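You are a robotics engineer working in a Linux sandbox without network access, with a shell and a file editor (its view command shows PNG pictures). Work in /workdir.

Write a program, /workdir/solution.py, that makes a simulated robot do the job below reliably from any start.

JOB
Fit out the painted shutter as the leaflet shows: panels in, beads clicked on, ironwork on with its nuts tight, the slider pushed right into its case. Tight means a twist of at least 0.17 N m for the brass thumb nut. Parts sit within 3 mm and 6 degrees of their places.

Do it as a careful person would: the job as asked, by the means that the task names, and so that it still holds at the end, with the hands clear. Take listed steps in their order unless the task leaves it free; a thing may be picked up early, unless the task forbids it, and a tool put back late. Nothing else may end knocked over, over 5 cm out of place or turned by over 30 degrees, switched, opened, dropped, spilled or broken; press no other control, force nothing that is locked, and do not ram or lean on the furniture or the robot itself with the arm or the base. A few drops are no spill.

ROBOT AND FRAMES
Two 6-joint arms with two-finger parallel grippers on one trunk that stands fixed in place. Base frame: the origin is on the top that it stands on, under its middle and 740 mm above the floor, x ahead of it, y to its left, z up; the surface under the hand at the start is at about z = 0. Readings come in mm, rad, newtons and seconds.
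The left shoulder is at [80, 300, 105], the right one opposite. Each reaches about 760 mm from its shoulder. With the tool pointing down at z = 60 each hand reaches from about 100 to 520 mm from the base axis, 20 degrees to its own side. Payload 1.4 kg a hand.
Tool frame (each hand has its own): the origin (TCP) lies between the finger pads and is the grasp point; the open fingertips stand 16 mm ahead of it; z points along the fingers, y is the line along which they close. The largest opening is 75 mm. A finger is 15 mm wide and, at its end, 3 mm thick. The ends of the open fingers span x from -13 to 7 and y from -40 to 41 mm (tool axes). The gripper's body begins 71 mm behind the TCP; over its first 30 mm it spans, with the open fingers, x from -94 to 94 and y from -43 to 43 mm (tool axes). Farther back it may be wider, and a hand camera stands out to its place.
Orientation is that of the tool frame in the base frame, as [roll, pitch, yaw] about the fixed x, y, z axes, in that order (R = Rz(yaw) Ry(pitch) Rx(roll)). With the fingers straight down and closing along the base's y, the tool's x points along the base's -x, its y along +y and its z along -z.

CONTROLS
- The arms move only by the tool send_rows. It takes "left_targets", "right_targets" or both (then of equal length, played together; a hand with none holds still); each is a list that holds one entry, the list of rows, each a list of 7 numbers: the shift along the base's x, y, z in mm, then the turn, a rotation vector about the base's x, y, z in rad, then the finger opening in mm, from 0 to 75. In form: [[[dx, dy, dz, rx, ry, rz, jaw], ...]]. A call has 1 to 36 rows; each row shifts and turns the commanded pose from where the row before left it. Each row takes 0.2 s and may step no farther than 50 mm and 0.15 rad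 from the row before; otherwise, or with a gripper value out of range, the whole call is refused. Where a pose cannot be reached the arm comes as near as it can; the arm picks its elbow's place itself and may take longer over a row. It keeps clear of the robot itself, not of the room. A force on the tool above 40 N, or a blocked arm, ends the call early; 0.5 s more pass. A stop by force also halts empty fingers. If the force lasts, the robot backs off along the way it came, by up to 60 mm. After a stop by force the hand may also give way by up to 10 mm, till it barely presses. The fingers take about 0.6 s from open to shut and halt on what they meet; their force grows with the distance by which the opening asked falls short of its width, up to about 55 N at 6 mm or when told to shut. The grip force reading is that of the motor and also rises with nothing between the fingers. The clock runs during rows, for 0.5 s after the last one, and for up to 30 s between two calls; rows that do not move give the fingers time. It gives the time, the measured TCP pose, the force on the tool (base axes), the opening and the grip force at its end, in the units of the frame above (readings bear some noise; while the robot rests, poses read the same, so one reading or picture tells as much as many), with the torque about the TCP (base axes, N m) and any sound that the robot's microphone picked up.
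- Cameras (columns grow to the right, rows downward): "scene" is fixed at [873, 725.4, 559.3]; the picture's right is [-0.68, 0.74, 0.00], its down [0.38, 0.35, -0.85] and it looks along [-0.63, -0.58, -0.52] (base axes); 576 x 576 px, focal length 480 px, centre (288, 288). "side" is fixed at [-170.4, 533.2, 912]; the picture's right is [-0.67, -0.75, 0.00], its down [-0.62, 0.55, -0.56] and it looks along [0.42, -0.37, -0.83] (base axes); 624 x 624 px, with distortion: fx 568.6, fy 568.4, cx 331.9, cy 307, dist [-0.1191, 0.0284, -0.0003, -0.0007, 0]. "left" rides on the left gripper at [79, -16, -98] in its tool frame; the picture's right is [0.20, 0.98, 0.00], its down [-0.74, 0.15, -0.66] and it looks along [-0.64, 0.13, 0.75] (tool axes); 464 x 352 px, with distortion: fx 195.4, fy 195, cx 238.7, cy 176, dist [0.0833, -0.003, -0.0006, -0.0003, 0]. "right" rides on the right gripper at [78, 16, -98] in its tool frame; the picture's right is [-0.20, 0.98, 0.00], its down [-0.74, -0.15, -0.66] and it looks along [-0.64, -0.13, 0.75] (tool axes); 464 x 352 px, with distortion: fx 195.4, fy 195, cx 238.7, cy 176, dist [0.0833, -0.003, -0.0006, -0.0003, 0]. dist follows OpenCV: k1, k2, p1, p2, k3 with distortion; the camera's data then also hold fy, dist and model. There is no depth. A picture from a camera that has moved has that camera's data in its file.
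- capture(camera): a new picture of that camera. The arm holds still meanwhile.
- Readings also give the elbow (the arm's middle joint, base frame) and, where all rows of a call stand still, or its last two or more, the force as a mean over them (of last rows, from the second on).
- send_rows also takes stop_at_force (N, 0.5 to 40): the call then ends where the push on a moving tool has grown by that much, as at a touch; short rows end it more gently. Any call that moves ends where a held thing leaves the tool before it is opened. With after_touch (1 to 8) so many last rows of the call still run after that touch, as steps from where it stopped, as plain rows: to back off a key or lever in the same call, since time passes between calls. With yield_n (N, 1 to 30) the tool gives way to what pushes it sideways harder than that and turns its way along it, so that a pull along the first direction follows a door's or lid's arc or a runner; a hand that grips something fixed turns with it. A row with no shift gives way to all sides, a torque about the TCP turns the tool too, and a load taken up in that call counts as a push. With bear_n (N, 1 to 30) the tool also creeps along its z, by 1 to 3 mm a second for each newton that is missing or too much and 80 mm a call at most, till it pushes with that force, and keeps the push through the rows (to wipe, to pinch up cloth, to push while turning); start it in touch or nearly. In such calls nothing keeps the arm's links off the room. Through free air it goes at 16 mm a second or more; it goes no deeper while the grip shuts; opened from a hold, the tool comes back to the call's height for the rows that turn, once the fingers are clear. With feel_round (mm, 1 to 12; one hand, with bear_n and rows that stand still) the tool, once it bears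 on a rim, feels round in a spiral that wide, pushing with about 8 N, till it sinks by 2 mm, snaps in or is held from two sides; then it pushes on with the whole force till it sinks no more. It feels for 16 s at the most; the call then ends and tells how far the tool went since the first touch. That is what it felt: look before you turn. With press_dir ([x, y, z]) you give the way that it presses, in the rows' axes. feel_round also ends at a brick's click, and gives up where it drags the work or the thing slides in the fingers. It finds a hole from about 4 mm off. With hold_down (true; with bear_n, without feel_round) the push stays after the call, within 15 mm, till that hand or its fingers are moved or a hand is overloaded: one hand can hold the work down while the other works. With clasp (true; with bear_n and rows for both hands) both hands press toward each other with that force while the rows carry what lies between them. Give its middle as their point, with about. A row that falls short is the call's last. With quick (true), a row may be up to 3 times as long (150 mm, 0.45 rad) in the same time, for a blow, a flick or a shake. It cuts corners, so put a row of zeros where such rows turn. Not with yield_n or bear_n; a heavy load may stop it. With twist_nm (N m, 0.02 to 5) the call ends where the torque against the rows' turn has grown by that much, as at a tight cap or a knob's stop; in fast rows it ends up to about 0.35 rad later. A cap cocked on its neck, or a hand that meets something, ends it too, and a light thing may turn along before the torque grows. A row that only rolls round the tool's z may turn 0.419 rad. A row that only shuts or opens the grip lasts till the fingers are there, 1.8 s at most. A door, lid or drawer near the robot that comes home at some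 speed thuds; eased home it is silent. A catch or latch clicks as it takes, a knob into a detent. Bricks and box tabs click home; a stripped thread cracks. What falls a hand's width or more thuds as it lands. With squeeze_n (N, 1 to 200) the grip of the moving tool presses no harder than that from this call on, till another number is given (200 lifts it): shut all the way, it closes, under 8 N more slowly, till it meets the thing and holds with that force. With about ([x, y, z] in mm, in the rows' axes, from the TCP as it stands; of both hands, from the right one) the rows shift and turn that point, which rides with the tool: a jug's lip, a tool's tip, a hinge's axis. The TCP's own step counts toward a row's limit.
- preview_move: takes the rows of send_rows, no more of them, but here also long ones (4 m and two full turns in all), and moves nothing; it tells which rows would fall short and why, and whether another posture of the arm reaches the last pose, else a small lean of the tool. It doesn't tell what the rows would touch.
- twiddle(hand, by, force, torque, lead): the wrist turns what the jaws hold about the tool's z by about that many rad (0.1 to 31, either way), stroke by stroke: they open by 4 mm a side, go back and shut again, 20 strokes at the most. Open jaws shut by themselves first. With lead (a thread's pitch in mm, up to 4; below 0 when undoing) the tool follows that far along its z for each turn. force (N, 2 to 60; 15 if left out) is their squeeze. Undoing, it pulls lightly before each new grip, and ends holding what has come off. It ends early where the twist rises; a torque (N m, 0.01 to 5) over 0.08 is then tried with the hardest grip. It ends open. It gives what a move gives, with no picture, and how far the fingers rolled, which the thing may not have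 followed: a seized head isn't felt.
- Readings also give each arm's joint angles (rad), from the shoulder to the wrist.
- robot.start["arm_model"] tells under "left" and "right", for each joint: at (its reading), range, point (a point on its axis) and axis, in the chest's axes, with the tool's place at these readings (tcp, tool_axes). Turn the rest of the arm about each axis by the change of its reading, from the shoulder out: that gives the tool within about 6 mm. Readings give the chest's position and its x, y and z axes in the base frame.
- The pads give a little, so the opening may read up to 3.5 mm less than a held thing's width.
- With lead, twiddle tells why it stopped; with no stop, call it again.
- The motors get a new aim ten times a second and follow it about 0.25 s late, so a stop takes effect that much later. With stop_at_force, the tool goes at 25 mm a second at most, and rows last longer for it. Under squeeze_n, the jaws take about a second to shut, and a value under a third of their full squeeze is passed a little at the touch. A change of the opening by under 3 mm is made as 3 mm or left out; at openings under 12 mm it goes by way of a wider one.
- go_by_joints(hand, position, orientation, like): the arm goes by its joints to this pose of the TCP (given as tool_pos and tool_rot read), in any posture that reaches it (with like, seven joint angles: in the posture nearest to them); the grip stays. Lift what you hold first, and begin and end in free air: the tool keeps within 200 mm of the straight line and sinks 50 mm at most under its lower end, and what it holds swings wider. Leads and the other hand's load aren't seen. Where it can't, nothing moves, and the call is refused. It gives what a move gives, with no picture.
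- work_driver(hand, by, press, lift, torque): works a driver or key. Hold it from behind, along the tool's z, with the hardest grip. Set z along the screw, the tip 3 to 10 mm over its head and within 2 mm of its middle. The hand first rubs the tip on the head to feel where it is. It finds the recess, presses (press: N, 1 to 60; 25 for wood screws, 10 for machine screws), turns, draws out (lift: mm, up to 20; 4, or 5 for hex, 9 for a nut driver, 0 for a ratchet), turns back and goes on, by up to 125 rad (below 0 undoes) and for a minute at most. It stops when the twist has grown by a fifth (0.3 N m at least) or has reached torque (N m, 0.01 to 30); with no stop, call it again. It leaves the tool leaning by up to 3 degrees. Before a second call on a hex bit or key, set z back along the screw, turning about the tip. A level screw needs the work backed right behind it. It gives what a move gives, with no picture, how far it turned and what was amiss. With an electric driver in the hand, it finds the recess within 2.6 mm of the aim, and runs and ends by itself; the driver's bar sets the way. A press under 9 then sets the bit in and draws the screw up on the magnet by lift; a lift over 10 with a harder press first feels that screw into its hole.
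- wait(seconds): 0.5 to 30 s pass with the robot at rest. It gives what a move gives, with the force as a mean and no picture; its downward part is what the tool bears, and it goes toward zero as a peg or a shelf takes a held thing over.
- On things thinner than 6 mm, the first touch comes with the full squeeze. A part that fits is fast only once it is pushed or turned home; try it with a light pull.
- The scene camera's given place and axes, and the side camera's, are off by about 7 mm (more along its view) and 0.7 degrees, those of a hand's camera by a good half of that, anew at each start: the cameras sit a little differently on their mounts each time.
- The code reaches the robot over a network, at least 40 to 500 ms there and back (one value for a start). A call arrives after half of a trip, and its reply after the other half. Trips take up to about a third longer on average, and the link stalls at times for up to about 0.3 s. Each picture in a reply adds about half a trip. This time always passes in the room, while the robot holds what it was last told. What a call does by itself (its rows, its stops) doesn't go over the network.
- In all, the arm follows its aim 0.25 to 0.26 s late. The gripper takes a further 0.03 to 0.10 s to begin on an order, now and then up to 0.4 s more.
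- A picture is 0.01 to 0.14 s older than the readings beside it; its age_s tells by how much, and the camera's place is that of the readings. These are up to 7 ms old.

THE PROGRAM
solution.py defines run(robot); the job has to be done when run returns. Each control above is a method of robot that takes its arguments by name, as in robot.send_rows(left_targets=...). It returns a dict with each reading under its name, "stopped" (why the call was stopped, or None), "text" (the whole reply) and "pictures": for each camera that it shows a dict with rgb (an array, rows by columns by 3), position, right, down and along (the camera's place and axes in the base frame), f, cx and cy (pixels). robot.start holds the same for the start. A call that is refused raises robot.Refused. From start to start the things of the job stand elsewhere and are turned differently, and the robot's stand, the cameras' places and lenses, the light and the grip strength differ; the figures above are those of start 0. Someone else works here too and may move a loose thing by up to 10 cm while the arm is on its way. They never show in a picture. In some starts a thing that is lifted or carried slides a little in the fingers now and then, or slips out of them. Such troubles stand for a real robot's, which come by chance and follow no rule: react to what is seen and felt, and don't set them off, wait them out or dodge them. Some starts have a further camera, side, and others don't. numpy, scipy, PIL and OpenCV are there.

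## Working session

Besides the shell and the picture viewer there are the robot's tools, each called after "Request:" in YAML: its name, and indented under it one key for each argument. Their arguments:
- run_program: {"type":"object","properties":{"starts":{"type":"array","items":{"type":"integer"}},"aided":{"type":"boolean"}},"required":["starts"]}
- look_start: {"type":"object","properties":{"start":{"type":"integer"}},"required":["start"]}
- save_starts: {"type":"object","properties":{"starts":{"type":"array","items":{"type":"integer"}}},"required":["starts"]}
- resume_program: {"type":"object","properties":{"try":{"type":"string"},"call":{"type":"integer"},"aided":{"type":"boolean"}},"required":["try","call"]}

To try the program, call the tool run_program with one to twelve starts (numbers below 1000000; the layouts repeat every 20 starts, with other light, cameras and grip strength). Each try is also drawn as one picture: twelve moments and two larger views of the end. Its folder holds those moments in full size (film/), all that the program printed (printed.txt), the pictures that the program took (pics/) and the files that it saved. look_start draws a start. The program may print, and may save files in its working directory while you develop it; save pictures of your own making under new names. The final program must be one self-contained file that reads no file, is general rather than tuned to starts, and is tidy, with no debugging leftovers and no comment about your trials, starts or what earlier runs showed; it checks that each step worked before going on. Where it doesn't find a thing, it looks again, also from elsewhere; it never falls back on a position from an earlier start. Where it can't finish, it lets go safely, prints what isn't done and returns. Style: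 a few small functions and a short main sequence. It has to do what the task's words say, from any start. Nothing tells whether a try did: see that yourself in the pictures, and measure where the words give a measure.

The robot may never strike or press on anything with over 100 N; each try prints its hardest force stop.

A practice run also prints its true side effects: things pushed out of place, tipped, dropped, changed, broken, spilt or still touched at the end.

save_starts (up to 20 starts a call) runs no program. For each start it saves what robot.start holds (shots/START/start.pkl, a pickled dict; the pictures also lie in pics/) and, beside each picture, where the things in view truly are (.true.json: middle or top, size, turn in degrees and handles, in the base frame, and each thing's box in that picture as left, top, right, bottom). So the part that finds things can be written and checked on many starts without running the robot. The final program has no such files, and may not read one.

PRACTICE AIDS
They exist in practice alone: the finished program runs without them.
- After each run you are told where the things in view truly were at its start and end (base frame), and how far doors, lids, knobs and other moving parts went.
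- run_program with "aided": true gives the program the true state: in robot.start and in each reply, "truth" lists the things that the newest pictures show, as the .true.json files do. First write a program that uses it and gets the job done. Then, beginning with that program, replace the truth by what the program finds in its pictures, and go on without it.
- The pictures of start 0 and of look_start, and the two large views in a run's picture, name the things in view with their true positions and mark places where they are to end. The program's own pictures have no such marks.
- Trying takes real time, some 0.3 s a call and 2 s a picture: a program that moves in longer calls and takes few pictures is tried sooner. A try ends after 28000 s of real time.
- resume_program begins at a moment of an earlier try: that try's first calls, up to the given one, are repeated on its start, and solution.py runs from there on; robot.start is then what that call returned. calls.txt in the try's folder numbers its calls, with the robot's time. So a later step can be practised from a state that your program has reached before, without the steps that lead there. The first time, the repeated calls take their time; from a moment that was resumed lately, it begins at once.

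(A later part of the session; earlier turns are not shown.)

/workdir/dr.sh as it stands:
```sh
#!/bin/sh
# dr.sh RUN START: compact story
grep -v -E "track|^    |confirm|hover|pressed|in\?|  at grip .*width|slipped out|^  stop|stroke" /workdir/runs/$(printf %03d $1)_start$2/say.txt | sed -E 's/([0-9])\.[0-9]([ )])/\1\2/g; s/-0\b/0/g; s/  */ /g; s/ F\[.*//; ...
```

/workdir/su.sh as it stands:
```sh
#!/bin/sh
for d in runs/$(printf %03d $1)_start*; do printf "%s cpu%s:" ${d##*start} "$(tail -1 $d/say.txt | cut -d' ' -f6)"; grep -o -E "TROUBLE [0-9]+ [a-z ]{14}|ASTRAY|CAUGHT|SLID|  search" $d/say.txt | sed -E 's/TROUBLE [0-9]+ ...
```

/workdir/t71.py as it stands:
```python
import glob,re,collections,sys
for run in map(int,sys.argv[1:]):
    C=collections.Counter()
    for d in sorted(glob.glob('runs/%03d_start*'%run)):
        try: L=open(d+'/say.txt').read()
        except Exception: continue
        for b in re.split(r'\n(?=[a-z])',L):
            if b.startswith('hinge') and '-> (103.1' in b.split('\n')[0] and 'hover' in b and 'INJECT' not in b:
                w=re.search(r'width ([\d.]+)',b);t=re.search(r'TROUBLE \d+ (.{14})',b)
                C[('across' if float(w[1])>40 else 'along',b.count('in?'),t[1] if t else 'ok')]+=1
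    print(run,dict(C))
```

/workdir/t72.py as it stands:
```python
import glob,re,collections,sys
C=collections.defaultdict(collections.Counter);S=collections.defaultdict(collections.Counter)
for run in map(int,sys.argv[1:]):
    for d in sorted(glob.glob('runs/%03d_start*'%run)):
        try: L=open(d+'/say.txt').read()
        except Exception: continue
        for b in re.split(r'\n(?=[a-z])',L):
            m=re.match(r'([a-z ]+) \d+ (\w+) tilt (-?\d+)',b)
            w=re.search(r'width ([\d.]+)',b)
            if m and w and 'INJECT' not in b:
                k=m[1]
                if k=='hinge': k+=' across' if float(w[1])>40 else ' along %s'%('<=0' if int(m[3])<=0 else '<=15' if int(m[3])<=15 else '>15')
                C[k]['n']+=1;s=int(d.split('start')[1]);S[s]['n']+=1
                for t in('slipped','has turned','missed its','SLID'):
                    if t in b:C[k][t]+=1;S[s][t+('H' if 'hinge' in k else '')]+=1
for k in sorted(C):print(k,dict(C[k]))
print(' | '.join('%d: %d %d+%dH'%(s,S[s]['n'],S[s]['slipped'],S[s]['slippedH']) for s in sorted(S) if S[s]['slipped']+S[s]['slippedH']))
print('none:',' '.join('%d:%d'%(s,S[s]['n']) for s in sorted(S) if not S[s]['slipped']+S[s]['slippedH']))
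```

Request:
run_program:
  starts: [137,123,127,139,135,125,134,122,132,126,130,121]

```text
start 137: the program ran to its end; ended at 2655 s after 1921 calls; force stops 1, the hardest at 48 N; side effects: none; picture: runs/037_start137/film.png
truly, at the start (base frame, mm): orange shutter panel middle [221.0, 202.0, 20.0], turned -170.0 degrees; orange shutter panel middle [370.0, 241.0, 17.0], turned -113.0 degrees; black shutter hinge middle [511.0, 201.0, 17.0], turned 68.0 degrees; black shutter hinge middle [481.0, 85.0, 17.0], turned 68.0 degrees; black bow handle middle [512.0, -130.0, 31.0], turned -90.0 degrees; black tower bolt case middle [512.0, -339.0, 18.0], turned -90.0 degrees; tower bolt slider middle [512.0, -552.0, 26.0], turned -90.0 degrees; long teal bead strip middle [302.0, -540.0, 16.0], turned -90.0 degrees; long teal bead strip middle [350.0, -540.0, 16.0], turned -90.0 degrees; long teal bead strip middle [398.0, -540.0, 16.0], turned -90.0 degrees; long teal bead strip middle [446.0, -540.0, 16.0], turned -90.0 degrees; short teal bead strip middle [140.0, -69.0, 12.0], turned -81.0 degrees; short teal bead strip middle [207.0, 7.0, 16.0], turned -100.0 degrees; short teal bead strip middle [361.0, 55.0, 16.0], turned -90.0 degrees; short teal bead strip middle [361.0, 8.0, 16.0], turned -90.0 degrees; brass thumb nut middle [238.0, -663.0, 19.0], turned -151.0 degrees
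truly, at the end (base frame, mm): orange shutter panel middle [328.0, -148.0, 38.0], turned 90.0 degrees; orange shutter panel middle [328.0, -318.0, 38.0], turned 90.0 degrees; black shutter hinge middle [430.0, -109.0, 45.0], turned -90.0 degrees; black shutter hinge middle [431.0, -358.0, 45.0], turned -90.0 degrees; black bow handle middle [236.0, -138.0, 59.0], turned -90.0 degrees; black tower bolt case middle [235.0, -347.0, 46.0], turned -90.0 degrees; tower bolt slider middle [235.0, -384.0, 58.0], turned -90.0 degrees; long teal bead strip middle [278.0, -148.0, 44.0], turned 90.0 degrees; long teal bead strip middle [378.0, -318.0, 44.0], turned -90.0 degrees; long teal bead strip middle [378.0, -148.0, 44.0], turned -90.0 degrees; long teal bead strip middle [278.0, -318.0, 44.0], turned -90.0 degrees; short teal bead strip middle [327.0, -378.0, 44.0], turned -90.0 degrees; short teal bead strip middle [328.0, -208.0, 44.0], turned 90.0 degrees; short teal bead strip middle [328.0, -88.0, 44.0], turned -90.0 degrees; short teal bead strip middle [328.0, -258.0, 44.0], turned -89.0 degrees; brass thumb nut middle [235.0, -218.0, 51.0], turned -85.0 degrees
The shutter is fitted out.

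start 123: the program ran to its end; ended at 3120 s after 3240 calls; force stops 0; side effects: none; picture: runs/037_start123/film.png
truly, at the start (base frame, mm): orange shutter panel middle [241.0, 449.0, 20.0], turned -7.0 degrees; orange shutter panel middle [361.0, 497.0, 20.0], turned -90.0 degrees; black shutter hinge middle [522.0, 512.0, 17.0], turned 76.0 degrees; black shutter hinge middle [482.0, 402.0, 17.0], turned -90.0 degrees; black bow handle middle [512.0, 220.0, 31.0], turned -90.0 degrees; black tower bolt case middle [506.0, -73.0, 18.0], turned -85.0 degrees; tower bolt slider middle [510.0, -262.0, 26.0], turned -87.0 degrees; long teal bead strip middle [302.0, -190.0, 16.0], turned -90.0 degrees; long teal bead strip middle [350.0, -190.0, 16.0], turned -90.0 degrees; long teal bead strip middle [398.0, -190.0, 16.0], turned -90.0 degrees; long teal bead strip middle [446.0, -190.0, 16.0], turned -90.0 degrees; short teal bead strip middle [156.0, 298.0, 12.0], turned -29.0 degrees; short teal bead strip middle [239.0, 358.0, 16.0], turned -90.0 degrees; short teal bead strip middle [437.0, 560.0, 16.0], turned 14.0 degrees; short teal bead strip middle [361.0, 358.0, 16.0], turned -90.0 degrees; brass thumb nut middle [219.0, -271.0, 19.0], turned -87.0 degrees
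truly, at the end (base frame, mm): orange shutter panel middle [327.0, 200.0, 38.0], turned -90.0 degrees; orange shutter panel middle [327.0, 30.0, 38.0], turned 90.0 degrees; black shutter hinge middle [430.0, 239.0, 45.0], turned -90.0 degrees; black shutter hinge middle [430.0, -10.0, 45.0], turned -90.0 degrees; black bow handle middle [235.0, 209.0, 59.0], turned -90.0 degrees; black tower bolt case middle [234.0, 2.0, 46.0], turned -90.0 degrees; tower bolt slider middle [233.0, -35.0, 58.0], turned -90.0 degrees; long teal bead strip middle [277.0, 200.0, 44.0], turned -90.0 degrees; long teal bead strip middle [377.0, 30.0, 44.0], turned -90.0 degrees; long teal bead strip middle [377.0, 200.0, 44.0], turned -90.0 degrees; long teal bead strip middle [277.0, 30.0, 44.0], turned -90.0 degrees; short teal bead strip middle [327.0, 260.0, 44.0], turned -91.0 degrees; short teal bead strip middle [327.0, 90.0, 44.0], turned -91.0 degrees; short teal bead strip middle [327.0, 140.0, 44.0], turned 89.0 degrees; short teal bead strip middle [327.0, -30.0, 44.0], turned -90.0 degrees; brass thumb nut middle [234.0, 290.0, 51.0], turned -24.0 degrees
The shutter is fitted out.

start 127: the program ran to its end; ended at 2719 s after 3967 calls; force stops 0; side effects: none; picture: runs/037_start127/film.png
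truly, at the start (base frame, mm): orange shutter panel middle [208.0, 423.0, 20.0], turned 74.0 degrees; orange shutter panel middle [366.0, 539.0, 11.0], turned 154.0 degrees; black shutter hinge middle [492.0, 421.0, 17.0], turned 175.0 degrees; black shutter hinge middle [482.0, 302.0, 17.0], turned -90.0 degrees; black bow handle middle [512.0, 120.0, 31.0], turned -90.0 degrees; black tower bolt case middle [512.0, -89.0, 18.0], turned -90.0 degrees; tower bolt slider middle [512.0, -302.0, 26.0], turned -90.0 degrees; long teal bead strip middle [302.0, -290.0, 16.0], turned -90.0 degrees; long teal bead strip middle [350.0, -290.0, 16.0], turned -90.0 degrees; long teal bead strip middle [398.0, -290.0, 16.0], turned -90.0 degrees; long teal bead strip middle [446.0, -290.0, 16.0], turned -90.0 degrees; short teal bead strip middle [239.0, 305.0, 16.0], turned -90.0 degrees; short teal bead strip middle [239.0, 258.0, 16.0], turned -90.0 degrees; short teal bead strip middle [361.0, 305.0, 16.0], turned -90.0 degrees; short teal bead strip middle [361.0, 367.0, 16.0], turned -100.0 degrees; brass thumb nut middle [253.0, -367.0, 19.0], turned 82.0 degrees
truly, at the end (base frame, mm): orange shutter panel middle [327.0, 100.0, 38.0], turned -90.0 degrees; orange shutter panel middle [327.0, -70.0, 38.0], turned 90.0 degrees; black shutter hinge middle [431.0, 139.0, 45.0], turned -91.0 degrees; black shutter hinge middle [430.0, -110.0, 45.0], turned -90.0 degrees; black bow handle middle [235.0, 110.0, 59.0], turned 90.0 degrees; black tower bolt case middle [234.0, -98.0, 46.0], turned -90.0 degrees; tower bolt slider middle [234.0, -135.0, 58.0], turned -90.0 degrees; long teal bead strip middle [277.0, 100.0, 44.0], turned -90.0 degrees; long teal bead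 strip middle [377.0, 100.0, 44.0], turned -90.0 degrees; long teal bead strip middle [377.0, -70.0, 44.0], turned 90.0 degrees; long teal bead strip middle [277.0, -70.0, 44.0], turned 90.0 degrees; short teal bead strip middle [327.0, 40.0, 44.0], turned -91.0 degrees; short teal bead strip middle [327.0, -130.0, 44.0], turned 90.0 degrees; short teal bead strip middle [327.0, -10.0, 44.0], turned -90.0 degrees; short teal bead strip middle [327.0, 160.0, 44.0], turned -91.0 degrees; brass thumb nut middle [415.0, 140.0, 51.0], turned 119.0 degrees
The shutter is fitted out.

start 139: the program ran to its end; ended at 1912 s after 3783 calls; force stops 0; side effects: none; picture: runs/037_start139/film.png
truly, at the start (base frame, mm): orange shutter panel middle [239.0, 447.0, 20.0], turned -90.0 degrees; orange shutter panel middle [361.0, 447.0, 20.0], turned -90.0 degrees; black shutter hinge middle [472.0, 486.0, 17.0], turned 167.0 degrees; black shutter hinge middle [476.0, 332.0, 17.0], turned 112.0 degrees; black bow handle middle [512.0, 170.0, 31.0], turned -90.0 degrees; black tower bolt case middle [512.0, -39.0, 18.0], turned -90.0 degrees; tower bolt slider middle [512.0, -252.0, 26.0], turned -90.0 degrees; long teal bead strip middle [302.0, -240.0, 16.0], turned -90.0 degrees; long teal bead strip middle [350.0, -240.0, 16.0], turned -90.0 degrees; long teal bead strip middle [398.0, -240.0, 16.0], turned -90.0 degrees; long teal bead strip middle [446.0, -240.0, 16.0], turned -90.0 degrees; short teal bead strip middle [160.0, 220.0, 9.0], turned 7.0 degrees; short teal bead strip middle [239.0, 308.0, 16.0], turned -90.0 degrees; short teal bead strip middle [361.0, 355.0, 16.0], turned -90.0 degrees; short teal bead strip middle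 [361.0, 308.0, 16.0], turned -90.0 degrees; brass thumb nut middle [233.0, -331.0, 19.0], turned 96.0 degrees
truly, at the end (base frame, mm): orange shutter panel middle [327.0, -19.0, 38.0], turned 90.0 degrees; orange shutter panel middle [327.0, 150.0, 38.0], turned 90.0 degrees; black shutter hinge middle [431.0, 191.0, 45.0], turned -90.0 degrees; black shutter hinge middle [430.0, -59.0, 45.0], turned -90.0 degrees; black bow handle middle [235.0, 160.0, 59.0], turned 90.0 degrees; black tower bolt case middle [234.0, -48.0, 46.0], turned -90.0 degrees; tower bolt slider middle [234.0, -84.0, 58.0], turned -90.0 degrees; long teal bead strip middle [277.0, 151.0, 44.0], turned -90.0 degrees; long teal bead strip middle [377.0, -20.0, 44.0], turned -90.0 degrees; long teal bead strip middle [377.0, 150.0, 44.0], turned -90.0 degrees; long teal bead strip middle [277.0, -19.0, 44.0], turned 90.0 degrees; short teal bead strip middle [327.0, 90.0, 44.0], turned -91.0 degrees; short teal bead strip middle [327.0, 40.0, 44.0], turned -91.0 degrees; short teal bead strip middle [327.0, 210.0, 44.0], turned -90.0 degrees; short teal bead strip middle [327.0, -80.0, 44.0], turned -90.0 degrees; brass thumb nut middle [234.0, 241.0, 51.0], turned 142.0 degrees
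The shutter is fitted out.

start 135: the program ran to its end; ended at 1852 s after 2562 calls; force stops 0; side effects: none; picture: runs/037_start135/film.png
truly, at the start (base frame, mm): orange shutter panel middle [176.0, 522.0, 20.0], turned 70.0 degrees; orange shutter panel middle [311.0, 497.0, 20.0], turned -90.0 degrees; black shutter hinge middle [432.0, 510.0, 17.0], turned -90.0 degrees; black shutter hinge middle [452.0, 404.0, 17.0], turned -169.0 degrees; black bow handle middle [462.0, 220.0, 31.0], turned -90.0 degrees; black tower bolt case middle [462.0, 11.0, 18.0], turned -90.0 degrees; tower bolt slider middle [462.0, -202.0, 26.0], turned -90.0 degrees; long teal bead strip middle [252.0, -190.0, 16.0], turned -90.0 degrees; long teal bead strip middle [300.0, -190.0, 16.0], turned -90.0 degrees; long teal bead strip middle [348.0, -190.0, 16.0], turned -90.0 degrees; long teal bead strip middle [396.0, -190.0, 16.0], turned -90.0 degrees; short teal bead strip middle [189.0, 405.0, 16.0], turned -90.0 degrees; short teal bead strip middle [189.0, 358.0, 16.0], turned -90.0 degrees; short teal bead strip middle [224.0, 646.0, 7.0], turned 46.0 degrees; short teal bead strip middle [311.0, 358.0, 16.0], turned -90.0 degrees; brass thumb nut middle [174.0, -252.0, 19.0], turned -166.0 degrees
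truly, at the end (base frame, mm): orange shutter panel middle [276.0, 30.0, 38.0], turned -90.0 degrees; orange shutter panel middle [277.0, 200.0, 38.0], turned -90.0 degrees; black shutter hinge middle [380.0, 241.0, 45.0], turned -90.0 degrees; black shutter hinge middle [380.0, -9.0, 45.0], turned -90.0 degrees; black bow handle middle [184.0, 210.0, 59.0], turned 90.0 degrees; black tower bolt case middle [183.0, 2.0, 46.0], turned -90.0 degrees; tower bolt slider middle [183.0, -35.0, 58.0], turned -90.0 degrees; long teal bead strip middle [227.0, 200.0, 44.0], turned -90.0 degrees; long teal bead strip middle [327.0, 30.0, 44.0], turned -90.0 degrees; long teal bead strip middle [327.0, 200.0, 44.0], turned -90.0 degrees; long teal bead strip middle [227.0, 30.0, 44.0], turned -90.0 degrees; short teal bead strip middle [277.0, 140.0, 44.0], turned -91.0 degrees; short teal bead strip middle [277.0, 90.0, 44.0], turned -90.0 degrees; short teal bead strip middle [277.0, 260.0, 44.0], turned -91.0 degrees; short teal bead strip middle [277.0, -30.0, 44.0], turned -91.0 degrees; brass thumb nut middle [365.0, 240.0, 51.0], turned -54.0 degrees
The shutter is fitted out.

start 125: the program ran to its end; ended at 1719 s after 1479 calls; force stops 0; side effects: none; picture: runs/037_start125/film.png
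truly, at the start (base frame, mm): orange shutter panel middle [222.0, 189.0, 20.0], turned 86.0 degrees; orange shutter panel middle [354.0, 164.0, 20.0], turned -6.0 degrees; black shutter hinge middle [494.0, 147.0, 17.0], turned 81.0 degrees; black shutter hinge middle [482.0, 52.0, 17.0], turned -90.0 degrees; black bow handle middle [512.0, -130.0, 31.0], turned -90.0 degrees; black tower bolt case middle [512.0, -339.0, 18.0], turned -90.0 degrees; tower bolt slider middle [512.0, -552.0, 26.0], turned -90.0 degrees; long teal bead strip middle [302.0, -540.0, 16.0], turned -90.0 degrees; long teal bead strip middle [350.0, -540.0, 16.0], turned -90.0 degrees; long teal bead strip middle [398.0, -540.0, 16.0], turned -90.0 degrees; long teal bead strip middle [446.0, -540.0, 16.0], turned -90.0 degrees; short teal bead strip middle [239.0, 55.0, 16.0], turned -90.0 degrees; short teal bead strip middle [167.0, -50.0, 13.0], turned 13.0 degrees; short teal bead strip middle [361.0, 55.0, 16.0], turned -90.0 degrees; short teal bead strip middle [261.0, 87.0, 16.0], turned -91.0 degrees; brass thumb nut middle [248.0, -612.0, 19.0], turned -41.0 degrees
truly, at the end (base frame, mm): orange shutter panel middle [326.0, -319.0, 38.0], turned 90.0 degrees; orange shutter panel middle [327.0, -150.0, 38.0], turned -90.0 degrees; black shutter hinge middle [430.0, -109.0, 45.0], turned -90.0 degrees; black shutter hinge middle [430.0, -360.0, 45.0], turned -90.0 degrees; black bow handle middle [234.0, -140.0, 59.0], turned -90.0 degrees; black tower bolt case middle [233.0, -349.0, 46.0], turned -90.0 degrees; tower bolt slider middle [233.0, -385.0, 58.0], turned -90.0 degrees; long teal bead strip middle [277.0, -149.0, 44.0], turned 90.0 degrees; long teal bead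 strip middle [377.0, -319.0, 44.0], turned -90.0 degrees; long teal bead strip middle [377.0, -149.0, 44.0], turned 90.0 degrees; long teal bead strip middle [277.0, -319.0, 44.0], turned -90.0 degrees; short teal bead strip middle [327.0, -209.0, 44.0], turned -90.0 degrees; short teal bead strip middle [327.0, -379.0, 44.0], turned -90.0 degrees; short teal bead strip middle [327.0, -259.0, 44.0], turned -90.0 degrees; short teal bead strip middle [327.0, -89.0, 44.0], turned 90.0 degrees; brass thumb nut middle [415.0, -110.0, 51.0], turned 40.0 degrees
The shutter is fitted out.

start 134: the program ran to its end; ended at 1428 s after 1221 calls; force stops 0; side effects: none; picture: runs/037_start134/film.png
truly, at the start (base frame, mm): orange shutter panel middle [239.0, 447.0, 20.0], turned -90.0 degrees; orange shutter panel middle [361.0, 447.0, 20.0], turned -90.0 degrees; black shutter hinge middle [509.0, 483.0, 17.0], turned -125.0 degrees; black shutter hinge middle [509.0, 350.0, 17.0], turned -79.0 degrees; black bow handle middle [512.0, 170.0, 31.0], turned -90.0 degrees; black tower bolt case middle [512.0, -39.0, 18.0], turned -90.0 degrees; tower bolt slider middle [512.0, -252.0, 26.0], turned -90.0 degrees; long teal bead strip middle [302.0, -240.0, 16.0], turned -90.0 degrees; long teal bead strip middle [350.0, -240.0, 16.0], turned -90.0 degrees; long teal bead strip middle [398.0, -240.0, 16.0], turned -90.0 degrees; long teal bead strip middle [446.0, -240.0, 16.0], turned -90.0 degrees; short teal bead strip middle [178.0, 214.0, 16.0], turned -177.0 degrees; short teal bead strip middle [227.0, 340.0, 16.0], turned 30.0 degrees; short teal bead strip middle [361.0, 355.0, 16.0], turned -90.0 degrees; short teal bead strip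 middle [363.0, 320.0, 16.0], turned -87.0 degrees; brass thumb nut middle [235.0, -299.0, 19.0], turned 133.0 degrees
truly, at the end (base frame, mm): orange shutter panel middle [326.0, -19.0, 38.0], turned 90.0 degrees; orange shutter panel middle [327.0, 150.0, 38.0], turned 90.0 degrees; black shutter hinge middle [431.0, 190.0, 45.0], turned -90.0 degrees; black shutter hinge middle [430.0, -60.0, 45.0], turned -91.0 degrees; black bow handle middle [235.0, 160.0, 59.0], turned 90.0 degrees; black tower bolt case middle [234.0, -48.0, 46.0], turned -90.0 degrees; tower bolt slider middle [233.0, -84.0, 58.0], turned -90.0 degrees; long teal bead strip middle [277.0, 150.0, 44.0], turned -90.0 degrees; long teal bead strip middle [377.0, -20.0, 44.0], turned -90.0 degrees; long teal bead strip middle [377.0, 150.0, 44.0], turned -90.0 degrees; long teal bead strip middle [277.0, -20.0, 44.0], turned -90.0 degrees; short teal bead strip middle [327.0, -80.0, 44.0], turned -91.0 degrees; short teal bead strip middle [327.0, 210.0, 44.0], turned -91.0 degrees; short teal bead strip middle [327.0, 90.0, 44.0], turned -91.0 degrees; short teal bead strip middle [327.0, 40.0, 44.0], turned -91.0 degrees; brass thumb nut middle [415.0, 190.0, 51.0], turned 172.0 degrees
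The shutter is fitted out.

start 122: the program ran to its end; ended at 2163 s after 1997 calls; force stops 0; side effects: none; picture: runs/037_start122/film.png
truly, at the start (base frame, mm): orange shutter panel middle [239.0, 447.0, 20.0], turned -90.0 degrees; orange shutter panel middle [361.0, 447.0, 20.0], turned -90.0 degrees; black shutter hinge middle [490.0, 493.0, 17.0], turned -97.0 degrees; black shutter hinge middle [476.0, 370.0, 17.0], turned 118.0 degrees; black bow handle middle [501.0, 170.0, 31.0], turned 99.0 degrees; black tower bolt case middle [512.0, -39.0, 18.0], turned -90.0 degrees; tower bolt slider middle [504.0, -242.0, 26.0], turned 69.0 degrees; long teal bead strip middle [302.0, -240.0, 16.0], turned -90.0 degrees; long teal bead strip middle [350.0, -240.0, 16.0], turned -90.0 degrees; long teal bead strip middle [398.0, -240.0, 16.0], turned -90.0 degrees; long teal bead strip middle [446.0, -240.0, 16.0], turned -90.0 degrees; short teal bead strip middle [219.0, 331.0, 16.0], turned 17.0 degrees; short teal bead strip middle [164.0, 187.0, 9.0], turned -153.0 degrees; short teal bead strip middle [361.0, 355.0, 16.0], turned -90.0 degrees; short teal bead strip middle [350.0, 306.0, 16.0], turned 83.0 degrees; brass thumb nut middle [247.0, -307.0, 19.0], turned -143.0 degrees
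truly, at the end (base frame, mm): orange shutter panel middle [327.0, -19.0, 38.0], turned 90.0 degrees; orange shutter panel middle [327.0, 150.0, 38.0], turned 90.0 degrees; black shutter hinge middle [431.0, 191.0, 45.0], turned -90.0 degrees; black shutter hinge middle [429.0, -60.0, 45.0], turned -90.0 degrees; black bow handle middle [235.0, 160.0, 59.0], turned -90.0 degrees; black tower bolt case middle [234.0, -49.0, 46.0], turned -91.0 degrees; tower bolt slider middle [233.0, -85.0, 58.0], turned -90.0 degrees; long teal bead strip middle [277.0, 151.0, 44.0], turned -90.0 degrees; long teal bead strip middle [377.0, -20.0, 44.0], turned -90.0 degrees; long teal bead strip middle [377.0, 150.0, 44.0], turned -90.0 degrees; long teal bead strip middle [277.0, -19.0, 44.0], turned -90.0 degrees; short teal bead strip middle [327.0, 90.0, 44.0], turned -91.0 degrees; short teal bead strip middle [327.0, -80.0, 44.0], turned 90.0 degrees; short teal bead strip middle [327.0, 210.0, 44.0], turned -91.0 degrees; short teal bead strip middle [327.0, 40.0, 44.0], turned 90.0 degrees; brass thumb nut middle [415.0, 190.0, 51.0], turned -108.0 degrees
The shutter is fitted out.

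start 132: the program ran to its end; ended at 1948 s after 1131 calls; force stops 0; side effects: none; picture: runs/037_start132/film.png
truly, at the start (base frame, mm): orange shutter panel middle [209.0, 361.0, 20.0], turned -10.0 degrees; orange shutter panel middle [351.0, 386.0, 20.0], turned -89.0 degrees; black shutter hinge middle [508.0, 380.0, 17.0], turned -77.0 degrees; black shutter hinge middle [500.0, 225.0, 17.0], turned 75.0 degrees; black bow handle middle [512.0, 70.0, 31.0], turned -90.0 degrees; black tower bolt case middle [512.0, -139.0, 18.0], turned -90.0 degrees; tower bolt slider middle [511.0, -318.0, 26.0], turned -103.0 degrees; long teal bead strip middle [302.0, -340.0, 16.0], turned -90.0 degrees; long teal bead strip middle [350.0, -340.0, 16.0], turned -90.0 degrees; long teal bead strip middle [398.0, -340.0, 16.0], turned -90.0 degrees; long teal bead strip middle [446.0, -340.0, 16.0], turned -90.0 degrees; short teal bead strip middle [239.0, 255.0, 16.0], turned -90.0 degrees; short teal bead strip middle [110.0, 129.0, 7.0], turned 81.0 degrees; short teal bead strip middle [399.0, 276.0, 16.0], turned -19.0 degrees; short teal bead strip middle [361.0, 208.0, 16.0], turned -90.0 degrees; brass thumb nut middle [227.0, -448.0, 19.0], turned 141.0 degrees
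truly, at the end (base frame, mm): orange shutter panel middle [327.0, 50.0, 38.0], turned -90.0 degrees; orange shutter panel middle [326.0, -120.0, 38.0], turned 90.0 degrees; black shutter hinge middle [430.0, 90.0, 45.0], turned -91.0 degrees; black shutter hinge middle [429.0, -160.0, 45.0], turned -90.0 degrees; black bow handle middle [234.0, 59.0, 59.0], turned -90.0 degrees; black tower bolt case middle [234.0, -149.0, 46.0], turned -90.0 degrees; tower bolt slider middle [233.0, -186.0, 58.0], turned -90.0 degrees; long teal bead strip middle [277.0, 50.0, 44.0], turned -90.0 degrees; long teal bead strip middle [377.0, 50.0, 44.0], turned -90.0 degrees; long teal bead strip middle [377.0, -120.0, 44.0], turned 90.0 degrees; long teal bead strip middle [277.0, -120.0, 44.0], turned -90.0 degrees; short teal bead strip middle [327.0, -10.0, 44.0], turned -91.0 degrees; short teal bead strip middle [327.0, -180.0, 44.0], turned 91.0 degrees; short teal bead strip middle [327.0, 110.0, 44.0], turned -91.0 degrees; short teal bead strip middle [327.0, -60.0, 44.0], turned -91.0 degrees; brass thumb nut middle [234.0, 140.0, 51.0], turned 164.0 degrees
The shutter is fitted out.

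start 126: the program ran to its end; ended at 1634 s after 1272 calls; force stops 0; side effects: none; picture: runs/037_start126/film.png
truly, at the start (base frame, mm): orange shutter panel middle [216.0, 501.0, 20.0], turned 58.0 degrees; orange shutter panel middle [361.0, 447.0, 20.0], turned -90.0 degrees; black shutter hinge middle [482.0, 460.0, 17.0], turned -90.0 degrees; black shutter hinge middle [471.0, 336.0, 17.0], turned -54.0 degrees; black bow handle middle [512.0, 170.0, 31.0], turned -90.0 degrees; black tower bolt case middle [512.0, -39.0, 18.0], turned -90.0 degrees; tower bolt slider middle [512.0, -252.0, 26.0], turned -90.0 degrees; long teal bead strip middle [302.0, -240.0, 16.0], turned -90.0 degrees; long teal bead strip middle [350.0, -240.0, 16.0], turned -90.0 degrees; long teal bead strip middle [398.0, -240.0, 16.0], turned -90.0 degrees; long teal bead strip middle [446.0, -240.0, 16.0], turned -90.0 degrees; short teal bead strip middle [222.0, 323.0, 16.0], turned -165.0 degrees; short teal bead strip middle [124.0, 180.0, 7.0], turned -3.0 degrees; short teal bead strip middle [361.0, 355.0, 16.0], turned -90.0 degrees; short teal bead strip middle [308.0, 305.0, 16.0], turned 69.0 degrees; brass thumb nut middle [257.0, -327.0, 19.0], turned -2.0 degrees
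truly, at the end (base frame, mm): orange shutter panel middle [327.0, -20.0, 38.0], turned -90.0 degrees; orange shutter panel middle [327.0, 150.0, 38.0], turned 90.0 degrees; black shutter hinge middle [430.0, 191.0, 45.0], turned -90.0 degrees; black shutter hinge middle [430.0, -61.0, 45.0], turned -91.0 degrees; black bow handle middle [235.0, 160.0, 59.0], turned 90.0 degrees; black tower bolt case middle [233.0, -49.0, 46.0], turned -90.0 degrees; tower bolt slider middle [233.0, -86.0, 58.0], turned -90.0 degrees; long teal bead strip middle [277.0, 150.0, 44.0], turned -90.0 degrees; long teal bead strip middle [377.0, -20.0, 44.0], turned -90.0 degrees; long teal bead strip middle [377.0, 150.0, 44.0], turned -90.0 degrees; long teal bead strip middle [277.0, -20.0, 44.0], turned 90.0 degrees; short teal bead strip middle [327.0, 90.0, 44.0], turned 89.0 degrees; short teal bead strip middle [327.0, -80.0, 44.0], turned -91.0 degrees; short teal bead strip middle [327.0, 210.0, 44.0], turned -91.0 degrees; short teal bead strip middle [327.0, 40.0, 44.0], turned 89.0 degrees; brass thumb nut middle [234.0, 241.0, 51.0], turned 37.0 degrees
The shutter is fitted out.

start 130: the program ran to its end; ended at 1756 s after 1235 calls; force stops 0; side effects: none; picture: runs/037_start130/film.png
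truly, at the start (base frame, mm): orange shutter panel middle [211.0, 363.0, 20.0], turned 123.0 degrees; orange shutter panel middle [363.0, 426.0, 19.0], turned 66.0 degrees; black shutter hinge middle [479.0, 346.0, 17.0], turned 84.0 degrees; black shutter hinge middle [482.0, 252.0, 17.0], turned -90.0 degrees; black bow handle middle [512.0, 89.0, 31.0], turned -89.0 degrees; black tower bolt case middle [512.0, -139.0, 18.0], turned -90.0 degrees; tower bolt slider middle [512.0, -352.0, 26.0], turned -90.0 degrees; long teal bead strip middle [302.0, -340.0, 16.0], turned -90.0 degrees; long teal bead strip middle [350.0, -340.0, 16.0], turned -90.0 degrees; long teal bead strip middle [398.0, -340.0, 16.0], turned -90.0 degrees; long teal bead strip middle [446.0, -340.0, 16.0], turned -90.0 degrees; short teal bead strip middle [200.0, 236.0, 16.0], turned 65.0 degrees; short teal bead strip middle [124.0, 111.0, 7.0], turned -157.0 degrees; short teal bead strip middle [361.0, 255.0, 16.0], turned -90.0 degrees; short teal bead strip middle [361.0, 208.0, 16.0], turned -90.0 degrees; brass thumb nut middle [216.0, -440.0, 19.0], turned 58.0 degrees
truly, at the end (base frame, mm): orange shutter panel middle [327.0, 51.0, 38.0], turned -90.0 degrees; orange shutter panel middle [327.0, -120.0, 38.0], turned 90.0 degrees; black shutter hinge middle [429.0, 90.0, 45.0], turned -90.0 degrees; black shutter hinge middle [430.0, -159.0, 45.0], turned -90.0 degrees; black bow handle middle [235.0, 60.0, 59.0], turned -90.0 degrees; black tower bolt case middle [233.0, -149.0, 46.0], turned -90.0 degrees; tower bolt slider middle [233.0, -185.0, 58.0], turned -90.0 degrees; long teal bead strip middle [277.0, 51.0, 44.0], turned -90.0 degrees; long teal bead strip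 middle [377.0, -120.0, 44.0], turned -90.0 degrees; long teal bead strip middle [377.0, 50.0, 44.0], turned -90.0 degrees; long teal bead strip middle [277.0, -119.0, 44.0], turned -90.0 degrees; short teal bead strip middle [327.0, 111.0, 44.0], turned 90.0 degrees; short teal bead strip middle [327.0, -179.0, 44.0], turned 90.0 degrees; short teal bead strip middle [327.0, -9.0, 44.0], turned -91.0 degrees; short teal bead strip middle [327.0, -59.0, 44.0], turned -90.0 degrees; brass thumb nut middle [234.0, 141.0, 51.0], turned 128.0 degrees
The shutter is fitted out.

start 121: the program ran to its end; ended at 2568 s after 3446 calls; force stops 0; side effects: none; picture: runs/037_start121/film.png
truly, at the start (base frame, mm): orange shutter panel middle [239.0, 397.0, 20.0], turned -90.0 degrees; orange shutter panel middle [361.0, 397.0, 20.0], turned -90.0 degrees; black shutter hinge middle [475.0, 443.0, 17.0], turned -69.0 degrees; black shutter hinge middle [482.0, 302.0, 17.0], turned -90.0 degrees; black bow handle middle [479.0, 127.0, 31.0], turned -89.0 degrees; black tower bolt case middle [512.0, -89.0, 18.0], turned -90.0 degrees; tower bolt slider middle [512.0, -302.0, 26.0], turned -90.0 degrees; long teal bead strip middle [302.0, -290.0, 16.0], turned -90.0 degrees; long teal bead strip middle [350.0, -290.0, 16.0], turned -90.0 degrees; long teal bead strip middle [398.0, -290.0, 16.0], turned -90.0 degrees; long teal bead strip middle [446.0, -290.0, 16.0], turned -90.0 degrees; short teal bead strip middle [239.0, 305.0, 16.0], turned -90.0 degrees; short teal bead strip middle [126.0, 217.0, 7.0], turned 2.0 degrees; short teal bead strip middle [361.0, 305.0, 16.0], turned -90.0 degrees; short teal bead strip middle [361.0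, 258.0, 16.0], turned -90.0 degrees; brass thumb nut middle [233.0, -347.0, 19.0], turned -36.0 degrees
truly, at the end (base frame, mm): orange shutter panel middle [327.0, -70.0, 38.0], turned 90.0 degrees; orange shutter panel middle [327.0, 100.0, 38.0], turned 90.0 degrees; black shutter hinge middle [430.0, 140.0, 45.0], turned -90.0 degrees; black shutter hinge middle [429.0, -111.0, 45.0], turned -90.0 degrees; black bow handle middle [235.0, 109.0, 59.0], turned -90.0 degrees; black tower bolt case middle [233.0, -99.0, 46.0], turned -90.0 degrees; tower bolt slider middle [233.0, -136.0, 58.0], turned -90.0 degrees; long teal bead strip middle [277.0, 100.0, 44.0], turned -90.0 degrees; long teal bead strip middle [377.0, -70.0, 44.0], turned -90.0 degrees; long teal bead strip middle [377.0, 100.0, 44.0], turned -90.0 degrees; long teal bead strip middle [277.0, -70.0, 44.0], turned 90.0 degrees; short teal bead strip middle [327.0, 160.0, 44.0], turned -91.0 degrees; short teal bead strip middle [327.0, -10.0, 44.0], turned -90.0 degrees; short teal bead strip middle [327.0, 40.0, 44.0], turned -91.0 degrees; short teal bead strip middle [327.0, -130.0, 44.0], turned 90.0 degrees; brass thumb nut middle [415.0, 140.0, 51.0], turned -7.0 degrees
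The shutter is fitted out.
```

```bash
cd /workdir; cp -r src tmp/src_run37; ./su.sh 37; for d in runs/037_start*; do echo -n "${d##*start}: "; tail -1 $d/say.txt | cut -d' ' -f1-12; done; python t71.py 37; python t72.py 37 | tail -2; grep -h -o -E "strokes [0-9]+ (True|False)" runs/037_start*/say.txt | awk '{print $3}' | sort | uniq -c; ls runs/037_start137/film | head -20 | tr '\n' ' '
```

```text
121 cpu205: 4 SLID; 2 it does not go;
122 cpu177: 1 SLID;
123 cpu268: 1 search; 3 SLID; 1 it has missed ; 2 it slipped out; 1 the hand does ;
125 cpu204: 1 ASTRAY; 1 it does not si; 2 it lies otherw;
126 cpu168: 1 SLID;
127 cpu230: 2 SLID; 2 it does not go; 1 it lies otherw;
130 cpu242: 1 SLID; 2 it has missed ;
132 cpu168: 4 SLID;
134 cpu172: 1 SLID;
135 cpu235: 2 SLID; 2 it lies otherw;
137 cpu508: 5 SLID; 1 it does not go; 5 it is out of r;
139 cpu239: 5 SLID; 2 it lies otherw;
121: calls 1258 previews 2188 cpu 205 waited 3334 wall 4141 sim 2568.2
122: calls 973 previews 1024 cpu 177 waited 2816 wall 3473 sim 2162.8
123: calls 1170 previews 2070 cpu 268 waited 3298 wall 4382 sim 3119.4
125: calls 935 previews 544 cpu 204 waited 2454 wall 2982 sim 1718.4
126: calls 899 previews 373 cpu 168 waited 2400 wall 2901 sim 1633.5
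127: calls 1202 previews 2765 cpu 230 waited 3391 wall 4466 sim 2718.9
130: calls 1060 previews 175 cpu 242 waited 2597 wall 3146 sim 1755.9
132: calls 942 previews 189 cpu 168 waited 2707 wall 3209 sim 1948.0
134: calls 850 previews 371 cpu 172 waited 2166 wall 2617 sim 1428.2
135: calls 1069 previews 1493 cpu 235 waited 2615 wall 3304 sim 1851.9
137: calls 1133 previews 788 cpu 508 waited 3473 wall 4486 sim 2655.2
139: calls 1035 previews 2748 cpu 239 waited 2353 wall 3216 sim 1912.1
37 {('across', 1, 'ok'): 23, ('across', 1, 'it has missed '): 1, ('along', 1, 'it has missed '): 2, ('along', 1, 'ok'): 1}
123: 28 2+0H
none: 121:30 122:24 125:23 126:22 127:29 130:24 132:22 134:22 135:22 137:25 139:25
      1 False
     60 True
00_0s.png 01_102s.png 02_154s.png 03_298s.png 04_507s.png 05_698s.png 06_861s.png 07_1176s.png 08_1612s.png 09_1981s.png 10_2321s.png 11_2655s.png 
```

```bash
cd /workdir && for s in 137 121 127; do echo "== $s"; W=120 ./dr.sh 37 $s | grep -v -E "mistrust|^ down|rolled\? |SLID" | grep -B2 -A2 TROUBLE | cut -c1-110 | head -34; done
```

```text
== 137
 ok 59 0.52
 locate 0.64 65 panel 3 (96 535 7 -164 -71 -1)
 TROUBLE 65 it is out of reach
 locate 0.60 72 panel 3 (96 535 5 -71 164 0)
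 TROUBLE 72 it is out of reach
 locate 0.56 79 panel 3 (96 535 5 164 71 1)
 TROUBLE 79 it is out of reach
 locate 0.56 86 panel 3 (97 534 5 164 71 1)
 TROUBLE 86 it is out of reach
 locate 0.59 93 panel 3 (97 534 5 -164 -72 0)
 TROUBLE 93 it is out of reach
 locate 0.53 100 panel 3 (97 534 -5 0 0 -132)
panel 100 left tilt 10 cost 3 (97 534 -5 0 0 -132) -> (-90 320 9 0 0 180)
--
 ok 950 0.72
slider 950 right tilt 30 cost 1 (184 -317 9 0 0 -90) -> (-93 -150 40 0 0 -90)
 TROUBLE 1066 it does not go in
 locate 0.69 1081 slider 3 (-81 -301 13 -61 64 -75)
slider 1081 right tilt -10 cost 2 (-81 -301 13 -61 64 -75) -> (-93 -320 10 -10 10 -89)
== 121
 ok 237 0.72
short bead 238 left tilt 40 cost 1 (33 244 9 0 0 0) -> (0 -145 36 0 0 0)
 TROUBLE 307 it does not go in
 locate 0.80 324 short bead 3 (-90 -117 36 0 -1 90)
short bead 324 right tilt 0 cost 7 (-90 -117 50 -127 126 -1) -> (0 -245 23 0 155 90)
--
 locate 0.87 372 short bead 3 (0 -245 8 -1 0 1)
short bead 372 right tilt 0 cost 0 (0 -245 8 0 -2 -178) -> (0 -145 36 0 0 180)
 TROUBLE 435 it does not go in
 locate 0.77 450 short bead 3 (-92 -119 36 0 0 90)
short bead 450 right tilt 0 cost 7 (-92 -119 50 -127 125 -1) -> (0 -245 23 0 155 90)
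== 127
 ok 230 0.75
short bead 231 left tilt -20 cost 1 (-89 244 9 0 0 0) -> (0 -145 36 0 0 180)
 TROUBLE 294 it does not go in
 locate 0.85 313 short bead 3 (89 40 37 -1 -1 90)
short bead 313 left tilt 0 cost 8 (89 41 50 125 126 2) -> (-95 80 51 90 90 52)
--
 locate 0.85 363 short bead 3 (-2 -318 8 -2 0 44)
short bead 363 right tilt 0 cost 0 (-2 -318 8 -2 0 44) -> (0 -145 36 0 0 0)
 TROUBLE 423 it does not go in
 locate 0.85 438 short bead 3 (0 -239 8 -1 0 46)
short bead 438 right tilt 0 cost 7 (0 -239 22 164 70 1) -> (84 -320 23 90 90 52)
--
 ok 690 0.87
case 691 right tilt 35 cost 1 (185 -103 8 0 0 -90) -> (-93 -114 36 0 0 -90)
 TROUBLE 693 it lies otherwise than it seemed
 locate 0.74 700 case 3 (168 -162 8 0 0 -89)
case 700 right tilt 15 cost 0 (168 -162 8 0 0 -89) -> (-93 -114 36 0 0 -90)
```

```bash
cd /workdir && python - <<'E'
from PIL import Image
import glob
im=Image.open('runs/037_start137/film.png');print(im.size)
E
cat > t75.py <<'E'
import sys,re,itertools
for s in sys.argv[2:]:
    L=[l for l in open('runs/%03d_start%s/calls.txt'%(int(sys.argv[1]),s))];n=0;o=[]
    for k,g in itertools.groupby(L,lambda l:'preview' in l):
        c=len(list(g))
        if k:
            if c>60:o.append('%d:%d'%(n,c))
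        else:n+=c
    print(s,*o)
E
head -3 runs/037_start127/calls.txt; python t75.py 37 121 127 139 123 135
```

```text
(1280, 1000)
1 2.1 s send_rows
2 3.6 s send_rows
3 3.8 s capture
121 324:806 349:114 450:94 540:191 541:624 822:75 1012:187
127 313:910 337:266 438:595 462:672 764:92 954:63 972:95
139 258:1325 259:293 272:115 438:94 758:81 778:188 901:570
123 384:1308 405:151 508:134 873:76 892:192
135 516:118 517:630 726:350 866:188 868:61
```

```bash
cd /workdir && sed -n '/^short bead 238/,/TROUBLE 307/p' runs/037_start121/say.txt | cut -c1-150 | head -30; echo; sed -n '/^short bead 231/,/TROUBLE 294/p' runs/037_start127/say.txt | cut -c1-150 | head -30; grep -h -E "^short bead.*-> \(0.0 -145" runs/0{16,23,25,37}_start*/say.txt | awk '{print $4}' | sort | uniq -c; python rp.py 37 121 251,254,257 | tail -1
```

```text
short bead 238 left tilt 40 cost 1.8 (33.9 244.2 9.0 0.0 -0.0 0.8) -> (0.0 -145.0 36.7 0.0 0.0 0.0)
  confirm 240 0.76 (-0.6 -0.9 -0.0 0.0 -0.0 -0.3) 0.05
  confirm 242 0.72 (0.4 -0.1 -0.1 0.0 0.2 0.1) 0.00
  at grip (-0.2 -0.1 -0.2 -0.0 0.4 -0.0) width 17.1 (-0.7 0.3 -0.0 0.1 -0.0 -0.2)
    track 0.65 0.65 (0.2 -0.3 0.1 -0.3 -0.1 -0.6)
    track 0.65 0.65 (0.6 -0.2 -0.0 -0.2 -0.2 -0.6)
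    track 0.50 0.58 (1.2 -0.4 0.1 -0.4 0.3 -0.7)
  hover 262 (0.8 -0.1 17.6 -0.2 -0.2 0.1)
  in? 265 (3.0 1.6 9.7 0.4 -3.3 0.5) F[-4.1 -0.4  8. ] w17.1 
  in? 266 (1.1 -0.6 7.9 -1.8 -4.9 1.3) F[ 1.5 -2.5 11.5] w17.1 went since the first touch: [0.5, -0.6, -1.2]
  in? 268 (2.0 1.7 7.0 0.5 -1.4 -0.2) F[-2.6  0.6 10.1] w17.1 
    track 0.40 0.55 (0.5 -0.1 2.3 -0.1 -0.6 -0.1)
  SLID (0.5 -0.1 2.3 -0.1 -0.6 -0.1) 0.40 0.55
    track 0.40 0.58 (0.3 -0.2 -1.4 -0.0 -2.7 -0.2)
  SLID (0.3 -0.2 -1.4 -0.0 -2.7 -0.2) 0.40 0.58
    track 0.70 0.70 (0.3 0.0 -0.1 0.2 -0.7 0.1)
  hover 282 (0.7 -0.9 15.0 -0.2 -0.1 0.0)
  in? 285 (2.7 0.0 11.0 -0.3 -3.1 0.2) F[-2.8  0.2  7.1] w17.1 
  in? 286 (-1.0 -3.0 9.7 -1.0 -5.5 0.3) F[ 3.1 -0.7  7.1] w16.8 went since the first touch: [0.3, -0.3, -1.8]
  in? 288 (5.1 0.2 8.5 -0.8 -3.5 0.6) F[-1.8  1.3  9.7] w16.8 
    track 0.44 0.54 (1.0 0.1 2.1 0.2 -0.7 0.2)
    track 0.52 0.57 (1.7 -0.1 0.1 0.0 -0.8 -0.2)
    track 0.44 0.73 (0.7 -0.0 -0.3 0.2 -4.2 0.2)
  SLID (0.7 -0.0 -0.3 0.2 -4.2 0.2) 0.44 0.73
  hover 299 (-0.9 0.0 14.4 -0.2 0.2 -0.1)
  in? 302 (-0.5 1.5 7.7 0.1 -0.6 -0.1) F[-2.   2.4  5.8] w17.1 
  in? 303 (-4.1 -0.4 8.4 0.4 -1.6 0.3) F[0.6 3.2 6.9] w17.1 went since the first touch: [0.1, 0.0, 0.6]
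  in? 305 (-1.9 1.0 8.0 0.2 -1.8 0.0) F[0.2 2.7 7. ] w17.1 
  TROUBLE 307 it does not go in F[-0.6  1.1 -1.4] w17.1 

short bead 231 left tilt -20 cost 1.1 (-89.0 244.6 9.0 0.1 -0.0 0.3) -> (0.0 -145.0 36.7 0.0 0.0 180.0)
  confirm 233 0.84 (1.0 -1.3 -0.1 0.1 0.0 -0.5) 0.00
  confirm 235 0.86 (-0.1 -0.3 0.0 0.1 -0.1 -0.1) 0.00
  at grip (-0.4 -0.2 -0.2 0.1 -0.0 -0.1) width 17.1 (-0.5 -0.6 -0.0 0.0 -0.1 0.0)
    track 0.76 0.76 (-0.2 -0.2 0.3 0.0 0.4 -0.7)
    track 0.73 0.73 (0.2 -0.2 0.3 0.0 -0.0 -0.7)
    track 0.73 0.73 (0.2 -0.3 0.3 -0.0 -0.2 -0.7)
  hover 250 (0.6 -1.4 14.3 -0.2 -0.3 0.1)
  in? 253 (-1.0 -0.7 10.2 -0.1 1.2 0.0) F[-2.2  1.6  9.3] w17.1 
  in? 254 (-0.2 0.1 10.7 -0.2 2.8 2.9) F[-0.8  2.9  5.7] w17.1 went since the first touch: [0.1, 0.1, 1.0]
  in? 256 (-2.1 1.3 6.5 0.3 0.9 0.3) F[-2.5  2.1  8.7] w17.1 
    track 0.54 0.54 (-0.1 -0.4 -0.1 0.0 -2.1 -1.0)
    track 0.57 0.57 (-0.2 -0.4 0.1 0.1 -1.7 -1.2)
    track 0.47 0.74 (1.0 -0.3 1.7 0.0 -8.9 -0.7)
  SLID (1.0 -0.3 1.7 0.0 -8.9 -0.7) 0.47 0.74
  hover 265 (0.1 -0.5 15.7 0.1 -0.3 -0.1)
  in? 268 (-3.0 -0.5 -1.5 0.1 2.3 0.6) F[-3.   0.5  9.9] w17.1 
  pressed 18 [   3.8 -144.1   32.9] F[-7.8  1.3 18.1] w17.1 
  pressed 26 [   4.3 -143.6   31.6] F[-10.4   1.6  26. ] w17.1 
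  pressed 30 [   3.6 -141.8   26.1] F[-12.1   1.3  27.3] w17.1 
    track 0.72 0.72 (-0.2 -0.1 -0.0 -0.1 -0.4 -0.3)
    track 0.71 0.75 (-0.7 -0.1 0.1 -0.0 -0.1 -0.3)
    track 0.75 0.75 (-0.4 -0.1 -0.0 -0.0 -0.3 -0.3)
  hover 286 (-2.2 0.2 16.3 0.1 0.2 -0.0)
  in? 289 (-7.5 1.2 10.1 0.4 3.5 0.3) F[-3.9  1.3  9.3] w17.1 
  in? 290 (-4.3 2.3 7.6 1.4 6.4 0.1) F[-0.1  0.   7.7] w17.1 went since the first touch: [-0.1, 0.5, -2.3]
  in? 292 (-6.0 0.6 4.6 0.3 1.6 0.9) F[-1.2  0.9 10.5] w17.1 
  TROUBLE 294 it does not go in F[ 5.  -1.5 -1.8] w17.1 
     20 left
     23 rightTraceback (most recent call last):
  File "/workdir/rp.py", line 34, in <module>
    if len(sys.argv)>3: show(r,[int(a) for a in sys.argv[3].split(',')],w=int(sys.argv[4]) if len(sys.argv)>4 else None)
                        ~~~~^^^^^^^^^^^^^^^^^^^^^^^^^^^^^^^^^^^^^^^^^^^^^^^^^^^^^^^^^^^^^^^^^^^^^^^^^^^^^^^^^^^^^^^^^^^^
  File "/workdir/rp.py", line 31, in show
    lg.sheet([detail(*r.get(n),**k) for n in ns],path,cols=cols,labels=ns)
                      ~~~~~^^^
  File "/workdir/rp.py", line 6, in get
    k=s.K[n];v=View(s.L[n][2]['pictures'][k['arm']]);v.pose=k['pose'].copy();v.width=k['width'];v.rgb*=k.get('gains',1)
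      ~~~^^^
KeyError: 254
```

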